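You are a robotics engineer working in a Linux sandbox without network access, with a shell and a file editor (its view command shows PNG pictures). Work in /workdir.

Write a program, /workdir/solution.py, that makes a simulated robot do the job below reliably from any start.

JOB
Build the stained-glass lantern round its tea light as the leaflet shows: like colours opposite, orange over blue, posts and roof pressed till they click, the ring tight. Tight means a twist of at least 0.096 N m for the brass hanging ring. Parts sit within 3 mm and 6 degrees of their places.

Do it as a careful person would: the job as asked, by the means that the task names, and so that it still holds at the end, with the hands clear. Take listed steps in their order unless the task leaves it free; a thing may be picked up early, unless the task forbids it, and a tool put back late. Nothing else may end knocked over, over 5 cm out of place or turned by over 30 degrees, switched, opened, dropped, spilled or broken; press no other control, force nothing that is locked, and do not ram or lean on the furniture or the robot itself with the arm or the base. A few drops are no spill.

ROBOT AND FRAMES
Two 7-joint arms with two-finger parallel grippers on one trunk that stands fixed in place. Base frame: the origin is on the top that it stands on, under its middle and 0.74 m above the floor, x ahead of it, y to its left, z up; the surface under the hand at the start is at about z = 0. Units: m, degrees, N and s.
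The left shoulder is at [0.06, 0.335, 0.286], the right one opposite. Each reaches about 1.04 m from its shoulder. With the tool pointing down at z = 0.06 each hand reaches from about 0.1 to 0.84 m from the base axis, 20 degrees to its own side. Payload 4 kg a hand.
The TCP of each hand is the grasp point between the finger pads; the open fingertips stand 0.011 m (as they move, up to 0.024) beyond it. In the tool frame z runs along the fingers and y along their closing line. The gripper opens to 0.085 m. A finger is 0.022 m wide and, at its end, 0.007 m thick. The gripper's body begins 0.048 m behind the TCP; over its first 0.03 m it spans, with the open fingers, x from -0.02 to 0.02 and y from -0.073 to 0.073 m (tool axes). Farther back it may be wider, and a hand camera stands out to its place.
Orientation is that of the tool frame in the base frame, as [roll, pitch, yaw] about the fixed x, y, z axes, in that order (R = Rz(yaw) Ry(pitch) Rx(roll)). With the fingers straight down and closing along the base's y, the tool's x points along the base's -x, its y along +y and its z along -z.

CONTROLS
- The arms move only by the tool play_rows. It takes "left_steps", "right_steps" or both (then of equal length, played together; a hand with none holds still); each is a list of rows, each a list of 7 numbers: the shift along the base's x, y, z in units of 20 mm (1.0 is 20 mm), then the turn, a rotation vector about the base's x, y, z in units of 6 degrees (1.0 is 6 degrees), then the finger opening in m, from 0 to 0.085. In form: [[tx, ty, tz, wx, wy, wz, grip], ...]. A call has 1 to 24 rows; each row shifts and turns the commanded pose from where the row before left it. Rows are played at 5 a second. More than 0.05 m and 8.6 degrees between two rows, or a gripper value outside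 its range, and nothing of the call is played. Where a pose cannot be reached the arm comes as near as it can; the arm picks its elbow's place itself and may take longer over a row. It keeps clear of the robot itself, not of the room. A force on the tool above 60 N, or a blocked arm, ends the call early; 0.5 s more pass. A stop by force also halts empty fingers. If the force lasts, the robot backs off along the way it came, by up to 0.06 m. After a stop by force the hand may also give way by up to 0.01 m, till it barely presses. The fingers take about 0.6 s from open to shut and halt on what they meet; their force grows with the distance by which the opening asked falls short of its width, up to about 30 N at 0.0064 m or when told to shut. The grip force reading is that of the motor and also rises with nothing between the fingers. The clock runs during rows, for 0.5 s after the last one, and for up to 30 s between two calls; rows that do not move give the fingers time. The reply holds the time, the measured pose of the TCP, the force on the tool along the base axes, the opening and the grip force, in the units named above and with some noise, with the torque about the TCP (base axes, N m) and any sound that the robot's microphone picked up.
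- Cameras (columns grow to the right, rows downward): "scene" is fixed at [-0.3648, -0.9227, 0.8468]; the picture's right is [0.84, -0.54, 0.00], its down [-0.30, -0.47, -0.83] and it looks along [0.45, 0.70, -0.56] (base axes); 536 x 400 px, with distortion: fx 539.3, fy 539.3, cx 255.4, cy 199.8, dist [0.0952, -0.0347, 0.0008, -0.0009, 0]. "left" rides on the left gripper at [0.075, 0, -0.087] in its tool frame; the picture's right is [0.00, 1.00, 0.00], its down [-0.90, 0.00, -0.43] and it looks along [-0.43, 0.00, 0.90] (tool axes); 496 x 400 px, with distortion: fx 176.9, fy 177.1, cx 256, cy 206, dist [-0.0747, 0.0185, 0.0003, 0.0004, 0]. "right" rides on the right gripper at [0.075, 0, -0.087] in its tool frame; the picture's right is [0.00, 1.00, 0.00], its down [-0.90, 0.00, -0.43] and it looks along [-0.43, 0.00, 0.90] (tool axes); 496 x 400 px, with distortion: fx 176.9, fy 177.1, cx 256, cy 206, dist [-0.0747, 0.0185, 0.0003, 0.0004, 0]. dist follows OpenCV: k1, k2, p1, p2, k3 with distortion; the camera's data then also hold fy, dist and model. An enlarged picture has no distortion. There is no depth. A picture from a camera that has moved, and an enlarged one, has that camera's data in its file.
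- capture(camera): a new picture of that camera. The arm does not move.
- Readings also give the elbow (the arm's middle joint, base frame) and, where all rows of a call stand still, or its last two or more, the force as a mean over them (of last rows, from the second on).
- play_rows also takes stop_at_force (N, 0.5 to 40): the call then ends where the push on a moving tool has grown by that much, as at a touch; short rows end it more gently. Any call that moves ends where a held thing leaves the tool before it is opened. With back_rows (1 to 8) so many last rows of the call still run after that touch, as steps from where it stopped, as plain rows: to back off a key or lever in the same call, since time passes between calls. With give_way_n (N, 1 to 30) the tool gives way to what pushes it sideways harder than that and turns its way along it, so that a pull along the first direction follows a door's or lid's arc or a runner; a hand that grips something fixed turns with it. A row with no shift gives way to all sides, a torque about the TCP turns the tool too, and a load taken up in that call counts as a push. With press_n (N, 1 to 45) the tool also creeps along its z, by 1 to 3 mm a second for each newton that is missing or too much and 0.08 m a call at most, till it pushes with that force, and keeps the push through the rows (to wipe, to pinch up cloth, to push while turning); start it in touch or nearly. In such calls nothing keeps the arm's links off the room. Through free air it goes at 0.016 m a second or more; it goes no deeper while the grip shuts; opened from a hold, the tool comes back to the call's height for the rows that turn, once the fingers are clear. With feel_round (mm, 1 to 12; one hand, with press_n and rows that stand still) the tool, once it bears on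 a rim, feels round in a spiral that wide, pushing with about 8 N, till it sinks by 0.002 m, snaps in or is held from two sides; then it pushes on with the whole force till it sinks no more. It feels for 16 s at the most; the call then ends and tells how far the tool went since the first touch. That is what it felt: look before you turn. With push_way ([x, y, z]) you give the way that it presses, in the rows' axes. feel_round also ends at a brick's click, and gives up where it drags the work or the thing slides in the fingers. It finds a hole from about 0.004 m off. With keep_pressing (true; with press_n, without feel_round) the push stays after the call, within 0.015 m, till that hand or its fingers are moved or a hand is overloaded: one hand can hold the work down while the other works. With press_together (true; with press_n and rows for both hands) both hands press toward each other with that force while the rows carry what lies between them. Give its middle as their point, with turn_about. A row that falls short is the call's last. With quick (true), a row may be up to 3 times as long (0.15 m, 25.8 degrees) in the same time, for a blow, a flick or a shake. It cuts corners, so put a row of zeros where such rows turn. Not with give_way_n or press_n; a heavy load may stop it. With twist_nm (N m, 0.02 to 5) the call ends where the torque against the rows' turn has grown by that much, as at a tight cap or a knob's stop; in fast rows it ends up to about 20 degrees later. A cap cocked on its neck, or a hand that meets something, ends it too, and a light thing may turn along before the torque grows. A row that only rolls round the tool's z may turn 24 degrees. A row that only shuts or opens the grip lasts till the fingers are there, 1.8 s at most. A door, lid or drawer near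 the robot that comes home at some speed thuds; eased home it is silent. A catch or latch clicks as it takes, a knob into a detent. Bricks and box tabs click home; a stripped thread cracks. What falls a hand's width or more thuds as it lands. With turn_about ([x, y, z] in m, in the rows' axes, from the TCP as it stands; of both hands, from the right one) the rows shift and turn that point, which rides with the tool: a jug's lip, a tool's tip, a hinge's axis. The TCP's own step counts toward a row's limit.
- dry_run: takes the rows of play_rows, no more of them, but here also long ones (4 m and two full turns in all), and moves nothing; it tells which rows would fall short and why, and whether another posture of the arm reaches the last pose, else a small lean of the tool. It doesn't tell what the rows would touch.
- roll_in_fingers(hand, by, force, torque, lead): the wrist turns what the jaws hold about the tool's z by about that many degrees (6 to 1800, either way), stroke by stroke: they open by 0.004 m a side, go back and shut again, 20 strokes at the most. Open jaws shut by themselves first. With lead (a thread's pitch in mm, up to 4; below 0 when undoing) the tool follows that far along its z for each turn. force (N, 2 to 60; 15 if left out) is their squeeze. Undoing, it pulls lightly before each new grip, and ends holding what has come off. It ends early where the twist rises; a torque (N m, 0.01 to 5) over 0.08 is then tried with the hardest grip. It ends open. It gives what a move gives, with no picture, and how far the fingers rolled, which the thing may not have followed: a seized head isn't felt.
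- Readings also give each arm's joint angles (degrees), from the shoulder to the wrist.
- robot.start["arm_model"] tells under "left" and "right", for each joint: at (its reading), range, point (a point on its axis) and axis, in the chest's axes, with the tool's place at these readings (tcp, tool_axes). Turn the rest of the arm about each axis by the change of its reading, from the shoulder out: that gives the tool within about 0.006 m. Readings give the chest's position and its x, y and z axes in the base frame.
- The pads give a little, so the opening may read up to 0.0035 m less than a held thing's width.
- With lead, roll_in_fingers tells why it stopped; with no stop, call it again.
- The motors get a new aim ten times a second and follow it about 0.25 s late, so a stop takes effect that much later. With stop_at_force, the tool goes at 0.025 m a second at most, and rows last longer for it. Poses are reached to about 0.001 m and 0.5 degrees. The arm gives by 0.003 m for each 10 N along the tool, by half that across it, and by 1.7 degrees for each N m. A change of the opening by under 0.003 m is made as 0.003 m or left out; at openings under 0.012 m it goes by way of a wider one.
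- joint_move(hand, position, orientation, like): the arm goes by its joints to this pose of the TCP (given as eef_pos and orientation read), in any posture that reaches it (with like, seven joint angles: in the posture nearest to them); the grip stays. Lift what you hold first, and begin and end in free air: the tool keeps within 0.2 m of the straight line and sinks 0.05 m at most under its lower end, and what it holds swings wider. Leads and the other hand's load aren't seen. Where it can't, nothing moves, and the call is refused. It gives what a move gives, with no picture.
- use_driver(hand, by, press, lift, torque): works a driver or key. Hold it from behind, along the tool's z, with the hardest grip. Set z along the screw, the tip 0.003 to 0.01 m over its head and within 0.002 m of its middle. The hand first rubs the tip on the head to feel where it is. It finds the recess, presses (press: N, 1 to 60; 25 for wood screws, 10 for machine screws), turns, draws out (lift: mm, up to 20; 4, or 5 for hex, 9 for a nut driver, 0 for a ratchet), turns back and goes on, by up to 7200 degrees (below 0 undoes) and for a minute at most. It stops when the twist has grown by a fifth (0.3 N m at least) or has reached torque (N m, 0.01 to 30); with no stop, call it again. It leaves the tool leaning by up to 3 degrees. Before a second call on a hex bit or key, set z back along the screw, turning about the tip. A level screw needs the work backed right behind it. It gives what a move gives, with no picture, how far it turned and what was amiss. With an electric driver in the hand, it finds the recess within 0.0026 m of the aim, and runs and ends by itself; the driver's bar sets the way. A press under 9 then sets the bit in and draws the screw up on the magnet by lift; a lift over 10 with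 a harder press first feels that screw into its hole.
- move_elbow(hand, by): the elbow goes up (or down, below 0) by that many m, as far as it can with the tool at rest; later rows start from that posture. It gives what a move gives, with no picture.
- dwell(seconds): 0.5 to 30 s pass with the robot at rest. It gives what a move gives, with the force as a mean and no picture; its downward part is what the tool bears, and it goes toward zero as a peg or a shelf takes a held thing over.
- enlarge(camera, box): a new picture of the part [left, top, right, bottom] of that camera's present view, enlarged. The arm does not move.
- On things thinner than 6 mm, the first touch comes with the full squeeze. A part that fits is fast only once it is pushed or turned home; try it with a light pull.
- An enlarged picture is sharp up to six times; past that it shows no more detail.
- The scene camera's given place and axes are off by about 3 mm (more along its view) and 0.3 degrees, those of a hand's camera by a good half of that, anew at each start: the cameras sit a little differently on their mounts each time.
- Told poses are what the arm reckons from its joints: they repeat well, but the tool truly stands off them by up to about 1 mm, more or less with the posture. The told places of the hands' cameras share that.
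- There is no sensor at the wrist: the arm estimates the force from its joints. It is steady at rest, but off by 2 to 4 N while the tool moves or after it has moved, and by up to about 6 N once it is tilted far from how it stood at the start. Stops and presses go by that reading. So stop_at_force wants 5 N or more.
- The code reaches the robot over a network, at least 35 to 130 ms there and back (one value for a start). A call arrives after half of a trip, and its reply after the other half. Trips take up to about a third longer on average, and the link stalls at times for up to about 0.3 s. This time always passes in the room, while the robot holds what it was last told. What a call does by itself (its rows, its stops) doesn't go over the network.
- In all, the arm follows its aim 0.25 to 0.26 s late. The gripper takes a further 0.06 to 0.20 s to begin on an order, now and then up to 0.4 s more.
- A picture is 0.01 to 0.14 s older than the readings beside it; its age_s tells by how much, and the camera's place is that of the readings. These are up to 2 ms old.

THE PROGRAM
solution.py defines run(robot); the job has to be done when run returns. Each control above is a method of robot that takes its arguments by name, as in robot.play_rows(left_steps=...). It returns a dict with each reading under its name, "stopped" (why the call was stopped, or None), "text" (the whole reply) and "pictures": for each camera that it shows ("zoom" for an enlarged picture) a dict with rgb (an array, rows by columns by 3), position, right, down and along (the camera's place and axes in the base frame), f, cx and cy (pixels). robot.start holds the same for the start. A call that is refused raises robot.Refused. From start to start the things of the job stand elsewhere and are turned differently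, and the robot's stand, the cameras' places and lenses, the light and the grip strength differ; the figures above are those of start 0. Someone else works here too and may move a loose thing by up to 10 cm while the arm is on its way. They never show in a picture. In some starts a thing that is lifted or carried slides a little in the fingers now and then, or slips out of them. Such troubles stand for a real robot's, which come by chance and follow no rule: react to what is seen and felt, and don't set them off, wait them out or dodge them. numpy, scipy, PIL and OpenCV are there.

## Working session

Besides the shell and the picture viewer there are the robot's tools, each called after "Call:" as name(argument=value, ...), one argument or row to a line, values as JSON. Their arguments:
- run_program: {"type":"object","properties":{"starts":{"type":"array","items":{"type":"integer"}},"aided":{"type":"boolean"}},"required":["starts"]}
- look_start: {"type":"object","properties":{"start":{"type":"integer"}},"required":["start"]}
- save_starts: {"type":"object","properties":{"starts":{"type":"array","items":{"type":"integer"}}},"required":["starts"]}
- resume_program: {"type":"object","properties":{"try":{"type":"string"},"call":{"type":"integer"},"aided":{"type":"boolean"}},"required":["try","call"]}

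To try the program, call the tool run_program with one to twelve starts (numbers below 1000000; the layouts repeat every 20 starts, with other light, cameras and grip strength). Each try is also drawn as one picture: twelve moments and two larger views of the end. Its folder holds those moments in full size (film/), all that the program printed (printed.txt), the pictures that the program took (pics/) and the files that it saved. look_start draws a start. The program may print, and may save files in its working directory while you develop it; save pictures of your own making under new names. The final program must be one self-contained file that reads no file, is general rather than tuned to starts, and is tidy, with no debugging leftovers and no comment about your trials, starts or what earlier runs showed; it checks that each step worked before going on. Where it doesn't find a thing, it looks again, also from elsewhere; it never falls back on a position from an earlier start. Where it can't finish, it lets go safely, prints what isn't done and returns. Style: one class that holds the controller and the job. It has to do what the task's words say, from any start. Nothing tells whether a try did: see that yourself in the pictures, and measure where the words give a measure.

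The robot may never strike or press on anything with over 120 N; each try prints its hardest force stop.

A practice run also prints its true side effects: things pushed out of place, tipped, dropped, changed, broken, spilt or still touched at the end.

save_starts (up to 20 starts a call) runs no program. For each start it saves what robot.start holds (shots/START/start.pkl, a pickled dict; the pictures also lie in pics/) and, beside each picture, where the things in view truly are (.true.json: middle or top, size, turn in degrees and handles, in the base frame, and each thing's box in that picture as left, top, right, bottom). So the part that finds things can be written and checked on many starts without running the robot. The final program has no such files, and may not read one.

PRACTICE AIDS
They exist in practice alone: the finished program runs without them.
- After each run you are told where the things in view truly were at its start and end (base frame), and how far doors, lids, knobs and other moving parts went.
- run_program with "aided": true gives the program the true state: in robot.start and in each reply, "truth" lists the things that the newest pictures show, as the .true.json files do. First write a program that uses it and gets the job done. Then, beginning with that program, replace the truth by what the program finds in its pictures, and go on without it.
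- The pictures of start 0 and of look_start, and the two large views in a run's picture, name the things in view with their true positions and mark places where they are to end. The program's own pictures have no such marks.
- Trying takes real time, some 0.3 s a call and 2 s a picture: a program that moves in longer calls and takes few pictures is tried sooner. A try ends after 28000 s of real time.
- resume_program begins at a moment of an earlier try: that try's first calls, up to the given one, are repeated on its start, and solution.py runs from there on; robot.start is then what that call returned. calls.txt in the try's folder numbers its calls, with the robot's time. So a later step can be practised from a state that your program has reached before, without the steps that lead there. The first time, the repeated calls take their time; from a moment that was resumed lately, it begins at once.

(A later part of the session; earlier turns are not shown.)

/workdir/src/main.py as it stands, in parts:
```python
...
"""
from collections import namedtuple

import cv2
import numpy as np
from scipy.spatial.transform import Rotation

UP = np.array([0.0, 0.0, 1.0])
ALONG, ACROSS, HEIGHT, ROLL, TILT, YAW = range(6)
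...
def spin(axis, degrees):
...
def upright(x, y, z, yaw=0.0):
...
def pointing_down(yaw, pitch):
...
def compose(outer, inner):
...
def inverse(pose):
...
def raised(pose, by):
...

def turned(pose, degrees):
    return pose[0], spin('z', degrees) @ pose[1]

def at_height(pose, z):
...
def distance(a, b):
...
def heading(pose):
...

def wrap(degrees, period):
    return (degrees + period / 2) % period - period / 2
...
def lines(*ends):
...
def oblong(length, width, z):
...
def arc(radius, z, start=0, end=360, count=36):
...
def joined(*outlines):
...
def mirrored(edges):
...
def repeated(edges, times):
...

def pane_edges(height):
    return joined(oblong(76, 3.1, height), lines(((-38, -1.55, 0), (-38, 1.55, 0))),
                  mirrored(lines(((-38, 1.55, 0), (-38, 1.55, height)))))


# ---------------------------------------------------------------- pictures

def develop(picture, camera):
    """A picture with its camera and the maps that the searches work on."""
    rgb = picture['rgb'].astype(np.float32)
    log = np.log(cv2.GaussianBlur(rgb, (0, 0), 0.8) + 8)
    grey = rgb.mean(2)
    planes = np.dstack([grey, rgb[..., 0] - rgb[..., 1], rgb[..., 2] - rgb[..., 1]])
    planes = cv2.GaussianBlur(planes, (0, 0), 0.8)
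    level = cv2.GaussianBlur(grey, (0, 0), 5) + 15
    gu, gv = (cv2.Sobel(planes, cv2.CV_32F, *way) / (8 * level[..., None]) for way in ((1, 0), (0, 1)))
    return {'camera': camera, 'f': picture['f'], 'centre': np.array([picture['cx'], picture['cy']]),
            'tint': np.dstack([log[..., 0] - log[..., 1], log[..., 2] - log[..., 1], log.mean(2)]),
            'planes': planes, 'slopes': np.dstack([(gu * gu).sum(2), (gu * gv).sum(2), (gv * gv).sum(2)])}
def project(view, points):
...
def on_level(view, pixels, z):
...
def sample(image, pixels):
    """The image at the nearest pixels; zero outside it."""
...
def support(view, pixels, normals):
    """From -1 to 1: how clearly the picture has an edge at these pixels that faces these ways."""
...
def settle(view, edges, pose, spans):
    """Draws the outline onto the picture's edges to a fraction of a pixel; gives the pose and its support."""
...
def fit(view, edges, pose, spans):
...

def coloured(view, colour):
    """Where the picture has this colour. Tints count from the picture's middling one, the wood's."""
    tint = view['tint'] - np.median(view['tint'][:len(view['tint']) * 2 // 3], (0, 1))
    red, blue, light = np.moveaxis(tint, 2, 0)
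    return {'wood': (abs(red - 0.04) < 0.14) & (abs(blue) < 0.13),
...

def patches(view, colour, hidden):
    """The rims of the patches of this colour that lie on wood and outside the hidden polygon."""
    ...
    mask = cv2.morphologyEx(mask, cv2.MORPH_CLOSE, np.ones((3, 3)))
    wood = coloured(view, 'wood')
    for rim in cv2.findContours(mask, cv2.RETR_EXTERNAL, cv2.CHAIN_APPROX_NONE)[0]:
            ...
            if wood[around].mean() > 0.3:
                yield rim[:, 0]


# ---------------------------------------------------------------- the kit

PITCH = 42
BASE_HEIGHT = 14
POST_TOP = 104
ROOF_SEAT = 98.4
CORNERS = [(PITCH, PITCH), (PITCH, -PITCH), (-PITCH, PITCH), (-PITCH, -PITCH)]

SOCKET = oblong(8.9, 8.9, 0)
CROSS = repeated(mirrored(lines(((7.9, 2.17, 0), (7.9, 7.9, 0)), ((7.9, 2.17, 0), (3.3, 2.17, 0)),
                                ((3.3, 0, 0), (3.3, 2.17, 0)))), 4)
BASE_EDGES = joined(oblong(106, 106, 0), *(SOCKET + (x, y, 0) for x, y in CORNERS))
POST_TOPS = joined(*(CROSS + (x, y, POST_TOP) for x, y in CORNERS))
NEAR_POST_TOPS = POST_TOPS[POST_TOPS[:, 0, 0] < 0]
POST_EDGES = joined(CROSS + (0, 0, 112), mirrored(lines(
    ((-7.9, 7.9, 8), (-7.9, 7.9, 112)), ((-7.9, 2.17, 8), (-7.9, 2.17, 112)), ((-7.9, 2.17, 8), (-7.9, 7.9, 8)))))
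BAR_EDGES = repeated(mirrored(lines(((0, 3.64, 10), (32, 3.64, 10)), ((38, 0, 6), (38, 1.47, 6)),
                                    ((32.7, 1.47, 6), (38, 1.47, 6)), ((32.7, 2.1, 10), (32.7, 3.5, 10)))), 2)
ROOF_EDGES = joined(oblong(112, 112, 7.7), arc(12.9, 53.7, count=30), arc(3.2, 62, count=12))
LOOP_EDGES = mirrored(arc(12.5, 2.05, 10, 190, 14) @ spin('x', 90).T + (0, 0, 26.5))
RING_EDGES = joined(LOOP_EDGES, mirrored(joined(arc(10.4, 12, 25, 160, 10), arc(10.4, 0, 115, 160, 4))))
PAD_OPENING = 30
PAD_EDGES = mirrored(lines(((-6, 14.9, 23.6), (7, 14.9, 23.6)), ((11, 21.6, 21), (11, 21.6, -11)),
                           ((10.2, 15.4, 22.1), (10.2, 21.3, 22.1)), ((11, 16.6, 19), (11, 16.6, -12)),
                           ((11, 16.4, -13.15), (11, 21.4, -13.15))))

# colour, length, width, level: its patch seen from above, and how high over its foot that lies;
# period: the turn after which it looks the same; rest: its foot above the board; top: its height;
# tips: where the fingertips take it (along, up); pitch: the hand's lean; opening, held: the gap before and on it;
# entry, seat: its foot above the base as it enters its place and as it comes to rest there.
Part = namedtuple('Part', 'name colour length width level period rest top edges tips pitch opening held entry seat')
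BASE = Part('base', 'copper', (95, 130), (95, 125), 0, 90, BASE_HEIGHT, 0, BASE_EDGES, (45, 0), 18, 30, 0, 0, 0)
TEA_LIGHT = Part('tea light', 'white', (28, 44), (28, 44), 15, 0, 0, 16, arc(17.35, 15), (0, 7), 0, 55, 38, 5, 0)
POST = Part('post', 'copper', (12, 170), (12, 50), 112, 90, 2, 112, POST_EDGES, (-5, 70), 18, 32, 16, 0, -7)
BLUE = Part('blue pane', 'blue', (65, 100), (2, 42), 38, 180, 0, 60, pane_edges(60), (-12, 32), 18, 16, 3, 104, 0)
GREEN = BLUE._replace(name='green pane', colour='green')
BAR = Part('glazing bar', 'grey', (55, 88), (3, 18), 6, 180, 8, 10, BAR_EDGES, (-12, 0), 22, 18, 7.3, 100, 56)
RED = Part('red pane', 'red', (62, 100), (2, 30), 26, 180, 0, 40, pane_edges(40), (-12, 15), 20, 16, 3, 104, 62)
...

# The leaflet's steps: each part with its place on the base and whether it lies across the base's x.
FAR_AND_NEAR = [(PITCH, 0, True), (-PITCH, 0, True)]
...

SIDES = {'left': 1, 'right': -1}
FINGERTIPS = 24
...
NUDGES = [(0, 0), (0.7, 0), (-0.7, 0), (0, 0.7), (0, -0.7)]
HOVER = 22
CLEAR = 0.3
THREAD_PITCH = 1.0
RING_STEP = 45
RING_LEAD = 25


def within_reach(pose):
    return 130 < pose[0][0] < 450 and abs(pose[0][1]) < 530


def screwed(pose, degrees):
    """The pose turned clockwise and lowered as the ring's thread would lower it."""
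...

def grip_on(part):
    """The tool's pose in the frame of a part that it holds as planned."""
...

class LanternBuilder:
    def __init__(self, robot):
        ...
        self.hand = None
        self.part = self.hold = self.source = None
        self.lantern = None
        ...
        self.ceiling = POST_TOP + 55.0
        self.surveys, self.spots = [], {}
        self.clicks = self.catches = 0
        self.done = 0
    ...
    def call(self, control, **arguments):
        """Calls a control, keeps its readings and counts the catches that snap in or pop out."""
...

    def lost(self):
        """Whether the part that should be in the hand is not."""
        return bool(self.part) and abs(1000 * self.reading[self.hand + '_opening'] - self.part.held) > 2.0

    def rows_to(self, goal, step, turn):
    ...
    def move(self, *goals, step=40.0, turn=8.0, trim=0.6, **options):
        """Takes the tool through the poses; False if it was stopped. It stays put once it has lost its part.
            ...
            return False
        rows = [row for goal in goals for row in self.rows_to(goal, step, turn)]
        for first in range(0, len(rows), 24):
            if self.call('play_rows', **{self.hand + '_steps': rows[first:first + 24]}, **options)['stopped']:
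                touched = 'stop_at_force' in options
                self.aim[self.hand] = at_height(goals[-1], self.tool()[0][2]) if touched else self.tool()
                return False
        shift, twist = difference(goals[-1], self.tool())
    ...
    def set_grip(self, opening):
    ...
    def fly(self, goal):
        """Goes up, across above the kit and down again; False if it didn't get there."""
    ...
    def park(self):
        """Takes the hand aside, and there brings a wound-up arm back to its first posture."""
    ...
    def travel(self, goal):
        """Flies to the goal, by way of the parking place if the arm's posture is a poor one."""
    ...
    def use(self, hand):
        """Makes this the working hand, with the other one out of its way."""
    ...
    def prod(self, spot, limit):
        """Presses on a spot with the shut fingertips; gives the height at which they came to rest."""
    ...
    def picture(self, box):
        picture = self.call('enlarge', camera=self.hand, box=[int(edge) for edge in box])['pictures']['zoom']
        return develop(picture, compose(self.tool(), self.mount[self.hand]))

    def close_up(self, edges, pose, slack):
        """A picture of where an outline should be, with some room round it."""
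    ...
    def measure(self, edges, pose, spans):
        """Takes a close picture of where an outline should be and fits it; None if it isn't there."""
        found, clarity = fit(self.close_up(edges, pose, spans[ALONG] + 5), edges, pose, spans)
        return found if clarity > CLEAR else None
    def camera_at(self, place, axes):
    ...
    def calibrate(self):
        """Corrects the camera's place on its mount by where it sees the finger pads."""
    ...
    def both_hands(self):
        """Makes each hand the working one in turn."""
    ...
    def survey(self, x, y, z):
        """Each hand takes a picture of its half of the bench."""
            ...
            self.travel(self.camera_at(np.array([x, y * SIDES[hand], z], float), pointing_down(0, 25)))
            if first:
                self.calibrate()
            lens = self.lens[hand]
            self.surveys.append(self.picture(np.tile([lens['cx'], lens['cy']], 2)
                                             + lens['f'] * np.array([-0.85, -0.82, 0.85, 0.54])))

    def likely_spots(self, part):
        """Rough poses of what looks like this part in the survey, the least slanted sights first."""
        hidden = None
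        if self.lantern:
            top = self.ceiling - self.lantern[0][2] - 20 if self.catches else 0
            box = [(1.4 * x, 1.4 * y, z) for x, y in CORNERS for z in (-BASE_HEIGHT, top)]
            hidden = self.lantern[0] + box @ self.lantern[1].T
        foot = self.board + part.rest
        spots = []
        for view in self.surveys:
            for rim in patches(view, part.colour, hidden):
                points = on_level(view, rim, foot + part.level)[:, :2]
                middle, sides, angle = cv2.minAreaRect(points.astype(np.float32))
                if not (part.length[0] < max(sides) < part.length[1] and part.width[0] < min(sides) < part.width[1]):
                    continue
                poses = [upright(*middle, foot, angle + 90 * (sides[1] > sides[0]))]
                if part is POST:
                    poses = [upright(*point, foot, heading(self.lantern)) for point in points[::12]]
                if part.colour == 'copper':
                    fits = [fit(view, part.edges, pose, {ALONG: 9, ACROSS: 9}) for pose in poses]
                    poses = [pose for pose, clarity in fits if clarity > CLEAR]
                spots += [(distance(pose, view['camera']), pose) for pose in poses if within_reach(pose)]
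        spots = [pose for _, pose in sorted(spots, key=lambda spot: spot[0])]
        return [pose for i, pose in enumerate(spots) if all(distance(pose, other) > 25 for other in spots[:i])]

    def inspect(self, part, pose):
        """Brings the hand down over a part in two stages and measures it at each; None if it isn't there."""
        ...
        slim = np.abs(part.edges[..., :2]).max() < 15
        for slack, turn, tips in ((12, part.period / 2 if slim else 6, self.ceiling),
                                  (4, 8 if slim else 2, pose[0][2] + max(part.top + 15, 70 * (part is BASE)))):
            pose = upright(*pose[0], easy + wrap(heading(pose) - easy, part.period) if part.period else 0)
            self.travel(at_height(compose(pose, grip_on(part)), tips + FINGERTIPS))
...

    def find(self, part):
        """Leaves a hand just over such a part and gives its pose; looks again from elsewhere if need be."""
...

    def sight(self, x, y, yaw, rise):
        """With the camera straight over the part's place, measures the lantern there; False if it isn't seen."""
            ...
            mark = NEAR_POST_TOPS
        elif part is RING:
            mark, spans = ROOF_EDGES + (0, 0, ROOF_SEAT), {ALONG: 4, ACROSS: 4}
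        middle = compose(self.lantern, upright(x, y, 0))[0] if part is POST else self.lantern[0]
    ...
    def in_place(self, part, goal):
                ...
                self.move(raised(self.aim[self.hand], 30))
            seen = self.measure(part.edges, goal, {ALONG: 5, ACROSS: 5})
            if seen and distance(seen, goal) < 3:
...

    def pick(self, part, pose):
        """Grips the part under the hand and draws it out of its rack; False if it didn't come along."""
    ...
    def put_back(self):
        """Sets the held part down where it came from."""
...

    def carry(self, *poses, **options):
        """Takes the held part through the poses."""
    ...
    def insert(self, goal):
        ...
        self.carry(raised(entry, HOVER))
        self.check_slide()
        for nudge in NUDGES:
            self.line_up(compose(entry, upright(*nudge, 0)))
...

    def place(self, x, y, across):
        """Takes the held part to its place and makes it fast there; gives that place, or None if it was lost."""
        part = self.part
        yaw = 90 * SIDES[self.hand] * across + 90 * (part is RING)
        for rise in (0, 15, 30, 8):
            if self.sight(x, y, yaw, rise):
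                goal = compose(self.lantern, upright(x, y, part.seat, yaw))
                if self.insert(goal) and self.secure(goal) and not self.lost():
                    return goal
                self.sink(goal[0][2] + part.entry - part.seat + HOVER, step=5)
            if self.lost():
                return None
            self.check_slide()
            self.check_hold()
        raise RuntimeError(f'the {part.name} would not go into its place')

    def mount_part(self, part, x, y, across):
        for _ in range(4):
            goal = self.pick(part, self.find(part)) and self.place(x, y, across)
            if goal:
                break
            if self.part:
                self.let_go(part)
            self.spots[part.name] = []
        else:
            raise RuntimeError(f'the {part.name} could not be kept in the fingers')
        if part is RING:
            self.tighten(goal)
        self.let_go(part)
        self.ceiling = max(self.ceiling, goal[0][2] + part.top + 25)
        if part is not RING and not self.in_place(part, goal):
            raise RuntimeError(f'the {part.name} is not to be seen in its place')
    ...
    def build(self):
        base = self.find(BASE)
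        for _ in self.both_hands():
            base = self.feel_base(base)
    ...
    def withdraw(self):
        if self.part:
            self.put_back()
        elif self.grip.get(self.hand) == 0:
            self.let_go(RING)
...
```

```bash
cd /workdir; python3 -c "import scipy; print(scipy.__version__)"; grep -h -o 'stopped=stopped.*' runs/017_start7/log.txt | sort | uniq -c | head; cat > /tmp/ed.py <<'E'
import re
s=open('/workdir/src/main.py').read()
def sub(a,b,n=1):
    global s
    assert s.count(a)>=1,a
    assert n==0 or s.count(a)==n,(a,s.count(a))
    s=s.replace(a,b)
def between(a,b,new):
    global s
    i=s.index(a); j=s.index(b,i); s=s[:i]+new+s[j:]
sub('''from collections import namedtuple

import cv2
import numpy as np
''','''from collections import namedtuple
from itertools import combinations, product

import cv2
import numpy as np
from scipy.optimize import differential_evolution
''')
sub('''def turned(pose, degrees):''','''def backed(tool, by):
    """The tool's pose drawn back along its fingers."""
    return tool[0] - by * tool[1][:, 2], tool[1]


def turned(pose, degrees):''')
sub('''def wrap(degrees, period):''','''def unit(vector):
    return vector / (np.linalg.norm(vector) + 1e-9)


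def wrap(degrees, period):''')
sub('''def pane_edges(height):
    return joined(oblong(76, 3.1, height), lines(((-38, -1.55, 0), (-38, 1.55, 0))),
                  mirrored(lines(((-38, 1.55, 0), (-38, 1.55, height)))))
''','''def pane_edges(height):
    corners = lines(*(((x, -1.55, z), (x, 1.55, z)) for x, z in ((-38, 0), (-38, height), (38, height))))
    return joined(corners, corners, mirrored(lines(((-38, 1.55, height), (38, 1.55, height)),
                                                   ((-38, 1.55, 0), (-38, 1.55, height)))))


def boxes(*blocks):
    """The edges of blocks given as (half sizes, middle), and for each piece the way out of its block."""
    pieces, outward = [], []
    for half, middle in blocks:
        for a, b in combinations(np.array(list(product((-1, 1), repeat=3))), 2):
            if (a != b).sum() == 1:
                count = int(np.ceil(np.linalg.norm((a - b) * half) / 10))
                stops = np.linspace(a, b, count + 1) * half + middle
                pieces += zip(stops[:-1], stops[1:])
                outward += [(a + b) / 2] * count
    return np.array(pieces), np.array(outward)
''')
between('def coloured(view, colour):','    red, blue, light','''def coloured(view, colour):
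    """Where the picture has this colour; its tints count from that of the wood."""
''')
sub("    red, blue, light = np.moveaxis(tint, 2, 0)","    red, blue, light = np.moveaxis(view['tint'], 2, 0)")
between('def patches(view','    wood = coloured','''def masked(view, colour, hidden):
    """One where the picture has this colour, but not over the hull of the hidden points."""
    mask = coloured(view, colour).astype(np.uint8)
    if hidden is not None:
        cv2.fillConvexPoly(mask, cv2.convexHull(project(view, hidden).astype(np.int32)), 0)
    return cv2.morphologyEx(mask, cv2.MORPH_CLOSE, np.ones((3, 3)))


def patches(view, mask):
    """The rims of those patches of the mask that lie on wood."""
''')
sub('''                yield rim[:, 0]

''','''                yield rim[:, 0]


def likeness(views, body, places, axes, gap):
    """For many poses of a body: how far its silhouettes have edges, with its colour inside them and not outside."""
    pieces, outward = body
    points = joined(pieces[:, 0], pieces[:, 1], pieces.mean(1) - gap * outward, pieces.mean(1) + gap * outward)
    points = places[:, None] + points @ axes.transpose(0, 2, 1)
    total = 0
    for view in views:
        a, b, inner, outer = np.split(project(view, points), 4, 1)
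        length = np.linalg.norm(b - a, axis=2) + 1e-9
        on_silhouette = np.sign(np.einsum('ni,nij->nj', view['camera'][0] - places, axes)) @ outward.T == 0
        score = (support(view, (a + b) / 2, (b - a)[..., ::-1] * [1, -1] / length[..., None])
                 + (sample(view['mask'], inner) - 0.6 * sample(view['mask'], outer))[..., 0])
        total = total + np.average(score, 1, length * on_silhouette + 1e-9)
    return total / len(views)


def blurred(view, by):
    """The view with its edges and its mask spread out by about so many mm."""
    sigma = by * view['f'] / view['camera'][0][2]
    return {**view, 'slopes': cv2.GaussianBlur(view['slopes'], (0, 0), sigma),
            'mask': cv2.GaussianBlur(view['mask'].astype(np.float32), (0, 0), sigma)[..., None]}


def match(views, body, seeds, chance):
    """The pose of a body's middle that suits the masked views best, however it lies, and its likeness.

    Random poses at the seeds climb by ever smaller steps while the worst of them drop out."""
    half = np.abs(body[0]).max((0, 1))
    reach = np.sqrt(half @ half - half ** 2)

    def varied(places, axes, changes):
        return places + changes[:, :3] * [1, 1, 2], axes @ Rotation.from_rotvec(changes[:, 3:] / reach).as_matrix()

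    places, axes = seeds, Rotation.from_quat(chance.normal(size=(len(seeds), 4))).as_matrix()
    for count, step in ((300, 2.5), (120, 1.8), (40, 1.2), (15, 0.7)):
        soft = [blurred(view, step) for view in views]
        scores = likeness(soft, body, places, axes, 1 + step)
        best = np.argsort(-scores)[:count]
        places, axes, scores = places[best], axes[best], scores[best]
        for _ in range(50):
            new_places, new_axes = varied(places, axes, chance.normal(0, step, (len(places), 6)))
            new_scores = likeness(soft, body, new_places, new_axes, 1 + step)
            won = new_scores > scores
            places[won], axes[won], scores[won] = new_places[won], new_axes[won], new_scores[won]
    place, axes = places[scores.argmax()], axes[scores.argmax()]
    soft = [blurred(view, 0.4) for view in views]
    polish = differential_evolution(lambda changes: -likeness(soft, body, *varied(place, axes, changes.T), 1.2),
                                    [(-4, 4)] * 6, x0=np.zeros(6), maxiter=60, tol=0, seed=0, polish=False,
                                    updating='deferred', vectorized=True)
    place, axes = varied(place, axes, polish.x[None])
    return (place[0], axes[0]), -polish.fun

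''')
between('BAR_EDGES =','ROOF_EDGES =','''BAR_EDGES = repeated(mirrored(lines(((0, 3.52, 10), (32, 3.52, 10)), ((32.9, 1.47, 6), (38.3, 1.47, 6)),
                                    *2 * [((38.3, 0, 6), (38.3, 1.47, 6)), ((32.9, 2.1, 10), (32.9, 3.4, 10))])), 2)
''')
between('# colour, length, width, level','# The leaflet','''POST_BODY = boxes(((7.9, 7.9, 52), (0, 0, 4)), ((4, 4, 4), (0, 0, -52)))
BAR_BODY = boxes(((32.9, 3.6, 5), 0), *(((2.6, 1.5, 1), (x, 0, 0)) for x in (-35.5, 35.5)))

# colour, length, width, level: its patch seen from above, and how high over its foot that lies;
# period: the turn after which it looks the same; rest: its foot above the board; top: its height;
# tips: where the fingertips take it (along, up); pitch: the hand's lean; opening, held: the gap before and on it;
# entry, seat: its foot above the base as it enters its place and as it comes to rest there;
# body: its shape round its middle, for parts that don't stay upright when they fall.
Part = namedtuple('Part', 'name colour length width level period rest top edges tips pitch opening held '
                          'entry seat body', defaults=[None])
BASE = Part('base', 'copper', (95, 130), (95, 125), 0, 90, BASE_HEIGHT, 0, BASE_EDGES, (45, 0), 18, 30, 0, 0, 0)
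TEA_LIGHT = Part('tea light', 'white', (28, 44), (28, 44), 15, 0, 0, 16, arc(17.35, 15), (0, 7), 0, 55, 38, 5, 0)
POST = Part('post', 'copper', (12, 170), (12, 50), 112, 90, 2, 112, POST_EDGES, (-5, 70), 18, 32, 16,
            0, -7, POST_BODY)
BLUE = Part('blue pane', 'blue', (65, 100), (2, 42), 38, 180, 0, 60, pane_edges(60), (-5, 30), 10.5, 16, 3,
            104, 0, boxes(((38, 1.5, 30), 0)))
GREEN = BLUE._replace(name='green pane', colour='green')
BAR = Part('glazing bar', 'grey', (55, 88), (3, 18), 6, 180, 8, 10, BAR_EDGES, (-4, -1.5), 20.5, 18, 7.3,
           100, 56, BAR_BODY)
RED = Part('red pane', 'red', (62, 100), (2, 30), 26, 180, 0, 40, pane_edges(40), (-5.5, 15), 20, 16, 3,
           104, 62, boxes(((38, 1.5, 20), 0)))
ORANGE = RED._replace(name='orange pane', colour='yellow')
ROOF = Part('roof', 'copper', (100, 140), (95, 130), 8, 90, 0, 62, ROOF_EDGES, (0, 38), 0, 45, 26, 104, 99.5)
RING = Part('ring', 'yellow', (20, 45), (16, 32), 14, 180, 0, 41, RING_EDGES, (0, 5), 0, 45, 21, 160.3, 158.7)

''')
between("SIDES = {","def screwed",'''HOVER = 22
NUDGES = [(0, 0), (0.7, 0), (-0.7, 0), (0, 0.7), (0, -0.7)]
CLEAR = 0.3
THREAD_PITCH = 1.0
RING_STEP = 45
RING_LEAD = 25


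''')
sub('''def grip_on(part):''','''# ---------------------------------------------------------------- the hands

SIDES = {'left': 1, 'right': -1}
FINGERTIPS = 24
WRIST = 310
SHOULDER = np.array([60, 335, 286])
HAND_HULL = joined(boxes(((20, 73, 15), (0, 0, -63)), ((45, 45, 70), (0, 0, -150)),
                         ((20, 25, 15), (75, 0, -90)))[0][::3, 0])
VIEWPOINTS = [(330, 220, 400), (270, 150, 420), (300, 330, 420), (350, 110, 440)]
HANDOVER = upright(350, 40, 220)

# middle: the point between the pads; proper: whether the other hand can then take the part as from its rack.
Grasp = namedtuple('Grasp', 'cost hand middle axes width proper')


def within_reach(pose):
    return 110 < pose[0][0] < 450 and abs(pose[0][1]) < 530


def finger_reach(opening):
    """How far the fingertips stand beyond the TCP."""
    return FINGERTIPS - 56.9 + np.sqrt(57.2 ** 2 - (opening / 2 - 5.8) ** 2)


def grip_on(part):''')
sub('''class LanternBuilder:''','''def side_height(part):
    """How high over its foot a part is taken from the side."""
    return 25 if part is POST else part.top / 2


def grasps(part, pose):
    """Ways to take a fallen part, whose middle has this pose, between the jaws."""
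    middle, frame = pose
    half = np.abs(part.body[0]).max((0, 1))
    if np.median(half) < 10:
        length = frame[:, half.argmax()]
        up = unit(UP - length[2] * length)
        frame = np.array([np.cross(up, length), up, length] if part is POST else [length, up, np.cross(length, up)]).T
    for axis, flip in product(np.flatnonzero((half < 40) & (abs(frame[2]) < 0.72)), (1, -1)):
        closing = flip * frame[:, axis]
        down = unit(closing[2] * closing - UP)
        plumb = np.array([np.cross(closing, down), closing, down]).T
        square = np.degrees(np.arctan(frame[:, 1] @ plumb[:, 0] / (frame[:, 1] @ down))) if axis != 1 else 0
        offsets = [np.zeros(3)] + [side * 0.55 * half[i] * np.eye(3)[i]
                                   for i in range(3) if i != axis and half[i] > 15 for side in (1, -1)]
        rolls = (0, -15, 15) if half[axis] < 10 else (0,)
        for offset, lean, roll in product(offsets, (square, *range(-45, 46, 15)), rolls):
            axes = plumb @ spin('y', lean) @ spin('x', roll)
            inward = frame.T @ axes[:, 2]
            if axes[2, 2] > -0.68 or abs(inward) @ half + inward @ offset > 50:
                continue
            proper = (axis == 0 and lean == square and not roll and axes[:, 0] @ frame[:, 2] * (part is POST) <= 0
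                      and abs(offset[2] + part.top / 2 - side_height(part)) < 2)
            cost = (np.degrees(np.arccos(-axes[2, 2])) / 30 + abs(closing[2]) * 3 + abs(lean - square) / 40
                    + abs(roll) / 15 + np.linalg.norm(offset) / 40 - (frame @ offset)[2] / 12 - 1.5 * proper)
            place = middle + frame @ offset
            for hand, side in SIDES.items():
                stretch = np.linalg.norm(place - (WRIST + 12) * axes[:, 2] - SHOULDER * [1, side, 1])
                if 262 < stretch < 720 and abs(wrap(side * (heading((0, axes)) + 180) - 25, 360)) < 125:
                    yield Grasp(cost + max(stretch - 520, 0) / 100, hand, place, axes, 2 * half[axis], proper)


class LanternBuilder:''')
sub("self.part = self.hold = self.source = None","self.part = self.hold = self.clarity = None")
sub("        self.surveys, self.spots = [], {}\n        self.clicks","        self.surveys, self.spots, self.wood = [], {}, {}\n        self.chance = np.random.default_rng(0)\n        self.clicks")
sub('''    def lost(self):
        """Whether the part that should be in the hand is not."""
        return bool(self.part) and abs(1000 * self.reading[self.hand + '_opening'] - self.part.held) > 2.0
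''','''    def gap(self):
        return 1000 * self.reading[self.hand + '_opening']

    def lost(self):
        """Whether the part that should be in the hand is not."""
        return bool(self.part) and abs(self.gap() - self.part.held) > 2.0
''')
sub('''        rows = [row for goal in goals for row in self.rows_to(goal, step, turn)]
''','''        way = unit(goals[-1][0] - self.aim[self.hand][0])
        rows = [row for goal in goals for row in self.rows_to(goal, step, turn)]
''')
sub('''                touched = 'stop_at_force' in options
                self.aim[self.hand] = at_height(goals[-1], self.tool()[0][2]) if touched else self.tool()
''','''                on_the_way = goals[-1][0] + (self.tool()[0] - goals[-1][0]) @ way * way, goals[-1][1]
                self.aim[self.hand] = on_the_way if 'stop_at_force' in options else self.tool()
''')
sub('''        picture = self.call('enlarge', camera=self.hand, box=[int(edge) for edge in box])['pictures']['zoom']
        return develop(picture, compose(self.tool(), self.mount[self.hand]))
''','''        """An enlarged picture. A hand's first one is of the whole bench, so its middling tint is the wood's."""
        picture = self.call('enlarge', camera=self.hand, box=[int(edge) for edge in box])['pictures']['zoom']
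        view = develop(picture, compose(self.tool(), self.mount[self.hand]))
        if self.hand not in self.wood:
            self.wood[self.hand] = np.median(view['tint'][:len(view['tint']) * 2 // 3], (0, 1))
        return {**view, 'tint': view['tint'] - self.wood[self.hand]}
''')
sub("spans[ALONG] + 5), edges","spans[ACROSS] + 6), edges")
sub('''            if first:
                self.calibrate()
            lens = self.lens[hand]
''','''            lens = self.lens[hand]
''')
sub('''np.array([-0.85, -0.82, 0.85, 0.54])))
''','''np.array([-0.85, -0.82, 0.85, 0.54])))
            if first:
                self.calibrate()

    def lantern_hull(self):
        if not self.lantern:
            return None
        top = POST_TOP + 5 if self.catches else 0
        box = [(1.4 * x, 1.4 * y, z) for x, y in CORNERS for z in (-BASE_HEIGHT, top)]
        return self.lantern[0] + box @ self.lantern[1].T

    def blobs(self, part, z):
        """The rims, laid on this level, of the survey's patches in the part's colour, each with its view."""
        for view in self.surveys:
            for rim in patches(view, masked(view, part.colour, self.lantern_hull())):
                yield view, on_level(view, rim, z)[:, :2].astype(np.float32)
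''')
between("        hidden = None\n        if self.lantern:","    def inspect",'''        foot = self.board + part.rest
        spots = []
        for view, rim in self.blobs(part, foot + part.level):
            middle, sides, angle = cv2.minAreaRect(rim)
            if not (part.length[0] < max(sides) < part.length[1] and part.width[0] < min(sides) < part.width[1]):
                continue
            poses = [upright(*middle, foot, angle + 90 * (sides[1] > sides[0]))]
            if part is POST:
                poses = [upright(*point, foot, heading(self.lantern)) for point in rim[::12]]
            if part.colour == 'copper':
                fits = [fit(view, part.edges, pose, {ALONG: 9, ACROSS: 9}) for pose in poses]
                poses = [pose for pose, clarity in fits if clarity > CLEAR]
            spots += [(distance(pose, view['camera']), pose) for pose in poses]
        return distinct(spots, 25)

''')
sub('''def finger_reach(opening):''','''def distinct(spots, apart):
    """Of spots given as (cost, pose): the poses within reach, the cheapest first, none of them twice."""
    poses = [pose for _, pose in sorted(spots, key=lambda spot: spot[0]) if within_reach(pose)]
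    return [pose for i, pose in enumerate(poses) if all(distance(pose, other) > apart for other in poses[:i])]


def finger_reach(opening):''')
sub('''        for slack, turn, tips in ((12, part.period / 2 if slim else 6, self.ceiling),
                                  (4, 8 if slim else 2, pose[0][2] + max(part.top + 15, 70 * (part is BASE)))):
''','''        low = pose[0][2] + max(part.top + 15, 70 * (part is BASE))
        for slack, turn, tips in ((12, part.period / 2 if slim else 6, max(self.ceiling, low + 10)),
                                  (4, 8 if slim else 2, low)):
''')
between("    def find(self, part):","    def sight(self",'''    def use_nearer(self, pose):
        self.use('left' if pose[0][1] > (self.lantern[0][1] if self.lantern else 0) else 'right')

    def find(self, part):
        """Leaves a hand just over such a part and gives its pose; None if the survey shows none that stands."""
        if part.name not in self.spots:
            self.spots[part.name] = self.likely_spots(part)
        while self.spots[part.name]:
            spot = self.spots[part.name].pop(0)
            self.use_nearer(spot)
            pose = self.inspect(part, spot)
            if pose:
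                return pose
        return None

    def find_fallen(self, part):
        """The pose of the middle of such a part, however it lies, from three close views; None if there is none."""
        level = self.board + 15
        face = 4 * np.sort(np.abs(part.body[0]).max((0, 1)))[1:].prod()
        spots = [(abs(np.log(cv2.contourArea(rim) / face + 1e-3)), upright(*cv2.minAreaRect(rim)[0], level))
                 for _, rim in self.blobs(part, level)]
        for spot in distinct([spot for spot in spots if spot[0] < 2.4], 50)[:3]:
            self.use_nearer(spot)
            self.grip[self.hand] = 85
            views, seeds = [], []
            for offset in ((10, 75), (70, 0), (10, -75)):
                place = np.minimum(spot[0] + (*offset, 250), (340, np.inf, np.inf))
                self.travel(self.camera_at(place, pointing_down(0, 10)))
                view = self.close_up(oblong(170, 200, 0), spot, 0)
                views.append({**view, 'mask': masked(view, part.colour, self.lantern_hull())})
                pixels = np.argwhere(views[-1]['mask'])[:, ::-1]
                pixels = pixels[np.linalg.norm(on_level(view, pixels, level) - spot[0], axis=1) < 75]
                if len(pixels):
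                    heights = self.chance.uniform(self.board - 15, self.board + 55, (5000, 1))
                    seeds.append(on_level(view, self.chance.choice(pixels, 5000), heights))
            if seeds:
                pose, score = match(views, part.body, joined(*seeds), self.chance)
                if score > 0.9:
                    return pose
        return None

    def clear_spot(self):
        """The plainest stretch of wood in the survey that is handy for both arms and apart from the lantern."""
        places = np.array([(x, y, self.board) for x in range(290, 351, 6) for y in range(-220, 221, 10)])
        places = places[np.linalg.norm(places - self.lantern[0], axis=1) > 150]
        disc = joined(*(arc(radius, 0)[:, 0] for radius in range(8, 57, 4)))
        plain = [coloured(view, 'wood') & (view['slopes'][..., ::2].sum(2) < 0.025 ** 2) for view in self.surveys]
        shares = [sample(mask[..., None], project(view, places[:, None] + disc)).mean((1, 2))
                  for view, mask in zip(self.surveys, plain)]
        return places[(np.max(shares, 0) - abs(places[:, 1]) / 1e4).argmax()]

    def check_hold(self):
        """Measures where the part sits between the fingers, at the height that it is thought to have."""
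        edges, load = self.part.edges, self.load()
        seen, self.clarity = fit(self.close_up(edges, load, 9), edges, load, {ALONG: 4, ACROSS: 1.5})
        if self.clarity > CLEAR:
            self.hold = compose(inverse(seen), self.tool())

    def check_slide(self):
        """Looks whether the part has slid in the fingers and allows for it; False if it can't be made out."""
        edges, load = self.part.edges, self.load()
        view = self.close_up(edges, load, 12)
        seen, clarity = fit(view, edges, load, {ACROSS: 1.5})
        slid, slid_clarity = fit(view, edges, raised(load, -11), {ACROSS: 1.5, HEIGHT: 15})
        if abs(load[0][2] - slid[0][2]) > 1.2 and slid_clarity > clarity + 0.04:
            seen, clarity = slid, slid_clarity
            if self.part is BAR:
                seen, clarity = settle(view, edges, slid, {ALONG: 2, ACROSS: 1.5, HEIGHT: 4, TILT: 8})
        if clarity > CLEAR:
            self.hold = compose(inverse(seen), self.tool())
        return clarity > max(CLEAR, 0.6 * self.clarity)

''')
sub("seen = self.measure(part.edges, goal, {ALONG: 5, ACROSS: 5})","seen = self.measure(part.edges, goal, {ACROSS: 5} if part.period == 180 else {ALONG: 5, ACROSS: 5})")
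between("    def pick(self","    def carry(self",'''    def close_on(self, part, pose):
        """Comes down on the part under the hand and shuts the fingers; False if something is in the way."""
        grasp = compose(pose, grip_on(part))
        self.move(at_height(grasp, self.aim[self.hand][0][2]))
        if not self.move(raised(grasp, 3), step=5, stop_at_force=10):
            return False
        self.move(grasp)
        self.set_grip(0)
        return self.gap() > 1.5

    def take_up(self, part, pose):
        """Notes how the gripped part sits and draws it out of its rack; False if it didn't come along."""
        offset, axes = compose(inverse(pose), self.tool())
        self.part = part
        self.hold = offset * [1, 0, 1], pointing_down(0, np.degrees(np.arcsin(-axes[0, 2])))
        if not self.lost():
            self.check_hold()
        lift = max(27, (part.entry - part.seat + 5) * (distance(pose, self.lantern) < 70))
        return self.move(raised(self.aim[self.hand], lift), step=5) and not self.lost()

    def pick(self, part, pose):
        if self.close_on(part, pose) and self.take_up(part, pose):
            return True
        self.let_go(part)
        return False

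    def let_go(self, part):
        self.part = None
        self.set_grip(part.opening)
        self.move(raised(self.aim[self.hand], part.top - part.tips[1] + 12), step=8)

    def lay_down(self):
        """Lowers whatever is in the hand onto a clear spot and lets go; a pane on its edge is tipped over."""
        self.part = None
        on_edge = self.gap() < 3.6
        spot = self.clear_spot(), pointing_down(0 if on_edge else 90 * SIDES[self.hand], 0)
        self.travel(at_height(spot, self.ceiling + 100))
        self.move(raised(spot, 125))
        self.move(raised(spot, finger_reach(self.gap())), step=4, trim=0, stop_at_force=7)
        self.set_grip(min(self.gap() + 14, 85))
        aside = np.array([0, 35 * on_edge * np.sign(spot[0][1] - self.lantern[0][1]), 12])
        self.move((self.aim[self.hand][0] + aside, spot[1]), at_height(spot, self.ceiling), step=10)

    def grab(self, grasp):
        """Feels its way down round a fallen part and lifts it; None if it was blocked, False if it missed."""
        self.use(grasp.hand)
        opening = self.grip[self.hand] = min(grasp.width + 18, 85)
        deepest = backed((grasp.middle, grasp.axes), finger_reach(opening) - 7)
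        above = backed(deepest, max(30, (grasp.middle[2] - self.board - 90) / grasp.axes[2, 2]))
        for tool in (above, deepest):
            hull = (tool[0] + HAND_HULL @ tool[1].T - self.lantern[0]) @ self.lantern[1]
            if (hull[:, 2] < 5).any() or ((abs(hull[:, :2]).max(1) < 60) & (hull[:, 2] < POST_TOP + 8)).any():
                return None
        if not self.fly(above):
            self.park()
            return None
        if self.move(backed(deepest, 18), step=5, trim=0, stop_at_force=8):
            self.move(deepest, step=2, trim=0, stop_at_force=8)
        held = None
        if np.linalg.norm(self.aim[self.hand][0] - deepest[0]) < 8.5 + 11 * abs(grasp.axes[2, 0]):
            self.move(backed(self.aim[self.hand], finger_reach(grasp.width) - finger_reach(opening)), trim=0)
            self.set_grip(0)
            held = (abs(self.gap() - grasp.width) < max(2, min(grasp.width / 2, 5))
                    and self.move(backed(self.aim[self.hand], 25), step=4, trim=0, stop_at_force=14))
            if not held:
                self.set_grip(opening)
        self.move(above, at_height(above, self.ceiling + 80), step=20)
        return held and self.gap() > 1.5

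    def hand_over(self, part):
        """Stands the part, held by its ends, upright in the air, where the other hand takes it as from its rack."""
        giver, = [self.hand]
        taker, = set(SIDES) - {giver}
        yaw = -90 * SIDES[giver]
        level = backed((raised(HANDOVER, side_height(part))[0], pointing_down(yaw, -90)), finger_reach(self.gap()) - 3)
        self.travel((level[0], pointing_down(yaw, 0)))
        self.move(level, level)
        self.hand = taker
        pose = self.inspect(part, HANDOVER)
        taken = pose and self.close_on(part, pose)
        if not taken:
            self.let_go(part)
            self.park()
        self.hand = giver
        if taken:
            self.set_grip(85)
            level = backed(level, 150)
        self.move(level, level, (level[0], pointing_down(yaw, 0)), step=25)
        if taken:
            self.use(taker)
            if self.take_up(part, pose):
                return True
        self.lay_down()
        return False

    def retrieve(self, part, failed):
        """Takes up a part that has fallen over; True if that leaves it upright in a hand.

        One that can't be taken by its ends where it lies is only moved to a clear spot."""
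        pose = self.find_fallen(part)
        for grasp in sorted(grasps(part, pose), key=lambda grasp: grasp.cost) if pose else []:
            if any(np.linalg.norm(grasp.middle - other.middle) < 6 and np.trace(grasp.axes.T @ other.axes) > 2.8
                   for other in failed):
                continue
            held = self.grab(grasp)
            if held and grasp.proper:
                return self.hand_over(part)
            if held:
                self.lay_down()
            if held is not None:
                break
            failed.append(grasp)
        return False

    def fetch(self, part):
        """Gets such a part upright into a hand; looks again from elsewhere as long as that fails."""
        failed = []
        for count, viewpoint in enumerate([None] + 2 * VIEWPOINTS):
            if viewpoint:
                self.survey(*viewpoint)
            pose = self.find(part)
            if pose and self.pick(part, pose):
                return
            if part.body and count > bool(pose) and self.retrieve(part, failed):
                return
        raise RuntimeError(f'no {part.name} could be found and picked up')

''')
sub("giver, = [self.hand]","giver = self.hand")
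sub('''        self.check_slide()
        for nudge in NUDGES:''','''        if not self.check_slide():
            return False
        for nudge in NUDGES:''')
between("    def place(self","        if part is RING:\n            self.tighten",'''    def place(self, x, y, across):
        """Takes the held part to its place and makes it fast there; gives that place, or None if it failed."""
        part = self.part
        yaw = 90 * SIDES[self.hand] * across + 90 * (part is RING)
        for rise in (0, 15, 30):
            seen = self.sight(x, y, yaw, rise)
            goal = compose(self.lantern, upright(x, y, part.seat, yaw))
            if seen:
                if self.insert(goal) and self.secure(goal) and not self.lost():
                    return goal
                self.sink(goal[0][2] + part.entry - part.seat + HOVER, step=5)
            if self.lost():
                break
            self.check_slide()
            self.check_hold()
        self.spots[part.name] = [goal] * int(self.gap() < 1.5 and distance(self.tool(), goal) < 40)
        if self.gap() < 1.5:
            self.let_go(part)
        else:
            self.lay_down()
        return None

    def mount_part(self, part, x, y, across):
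        for _ in range(4):
            self.fetch(part)
            goal = self.place(x, y, across)
            if goal:
                break
        else:
            raise RuntimeError(f'the {part.name} would not go into its place')
''')
sub('''        base = self.find(BASE)
        for _ in self.both_hands():''','''        for viewpoint in VIEWPOINTS:
            self.survey(*viewpoint)
            base = self.find(BASE)
            if base:
                break
        else:
            raise RuntimeError('the base was not to be seen')
        for _ in self.both_hands():''')
sub("            self.put_back()\n","            self.lay_down()\n")
open('/workdir/src/main.py','w').write(s)
E
python3 /tmp/ed.py && python3 -c "
import sys; sys.path.insert(0,'src'); import main; print(len(main.HAND_HULL), len(main.POST_BODY[0]), len(main.BLUE.body[0]))"; grep -o 'stopped in row[^"]*' runs/017_start7/calls.txt | cut -c1-260| head -3; grep -h -m1 'as much as was asked' runs/017_start7/log.txt | cut -c100-400; wc -l src/main.py
```

```text
1.16.1
      1 stopped=stopped in row 11 (left hand): the force on the tool changed by as much as was asked; the commanded pose now lies on the row's line, as far along as the tool got
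      1 stopped=stopped in row 2 (right hand): the held thing left the tool; the commanded pose is now the measured one
88 72 60
 (left hand): the force on the tool changed by as much as was asked; the commanded pose now lies on the row's line, as far along as the tool got
1136 src/main.py
```

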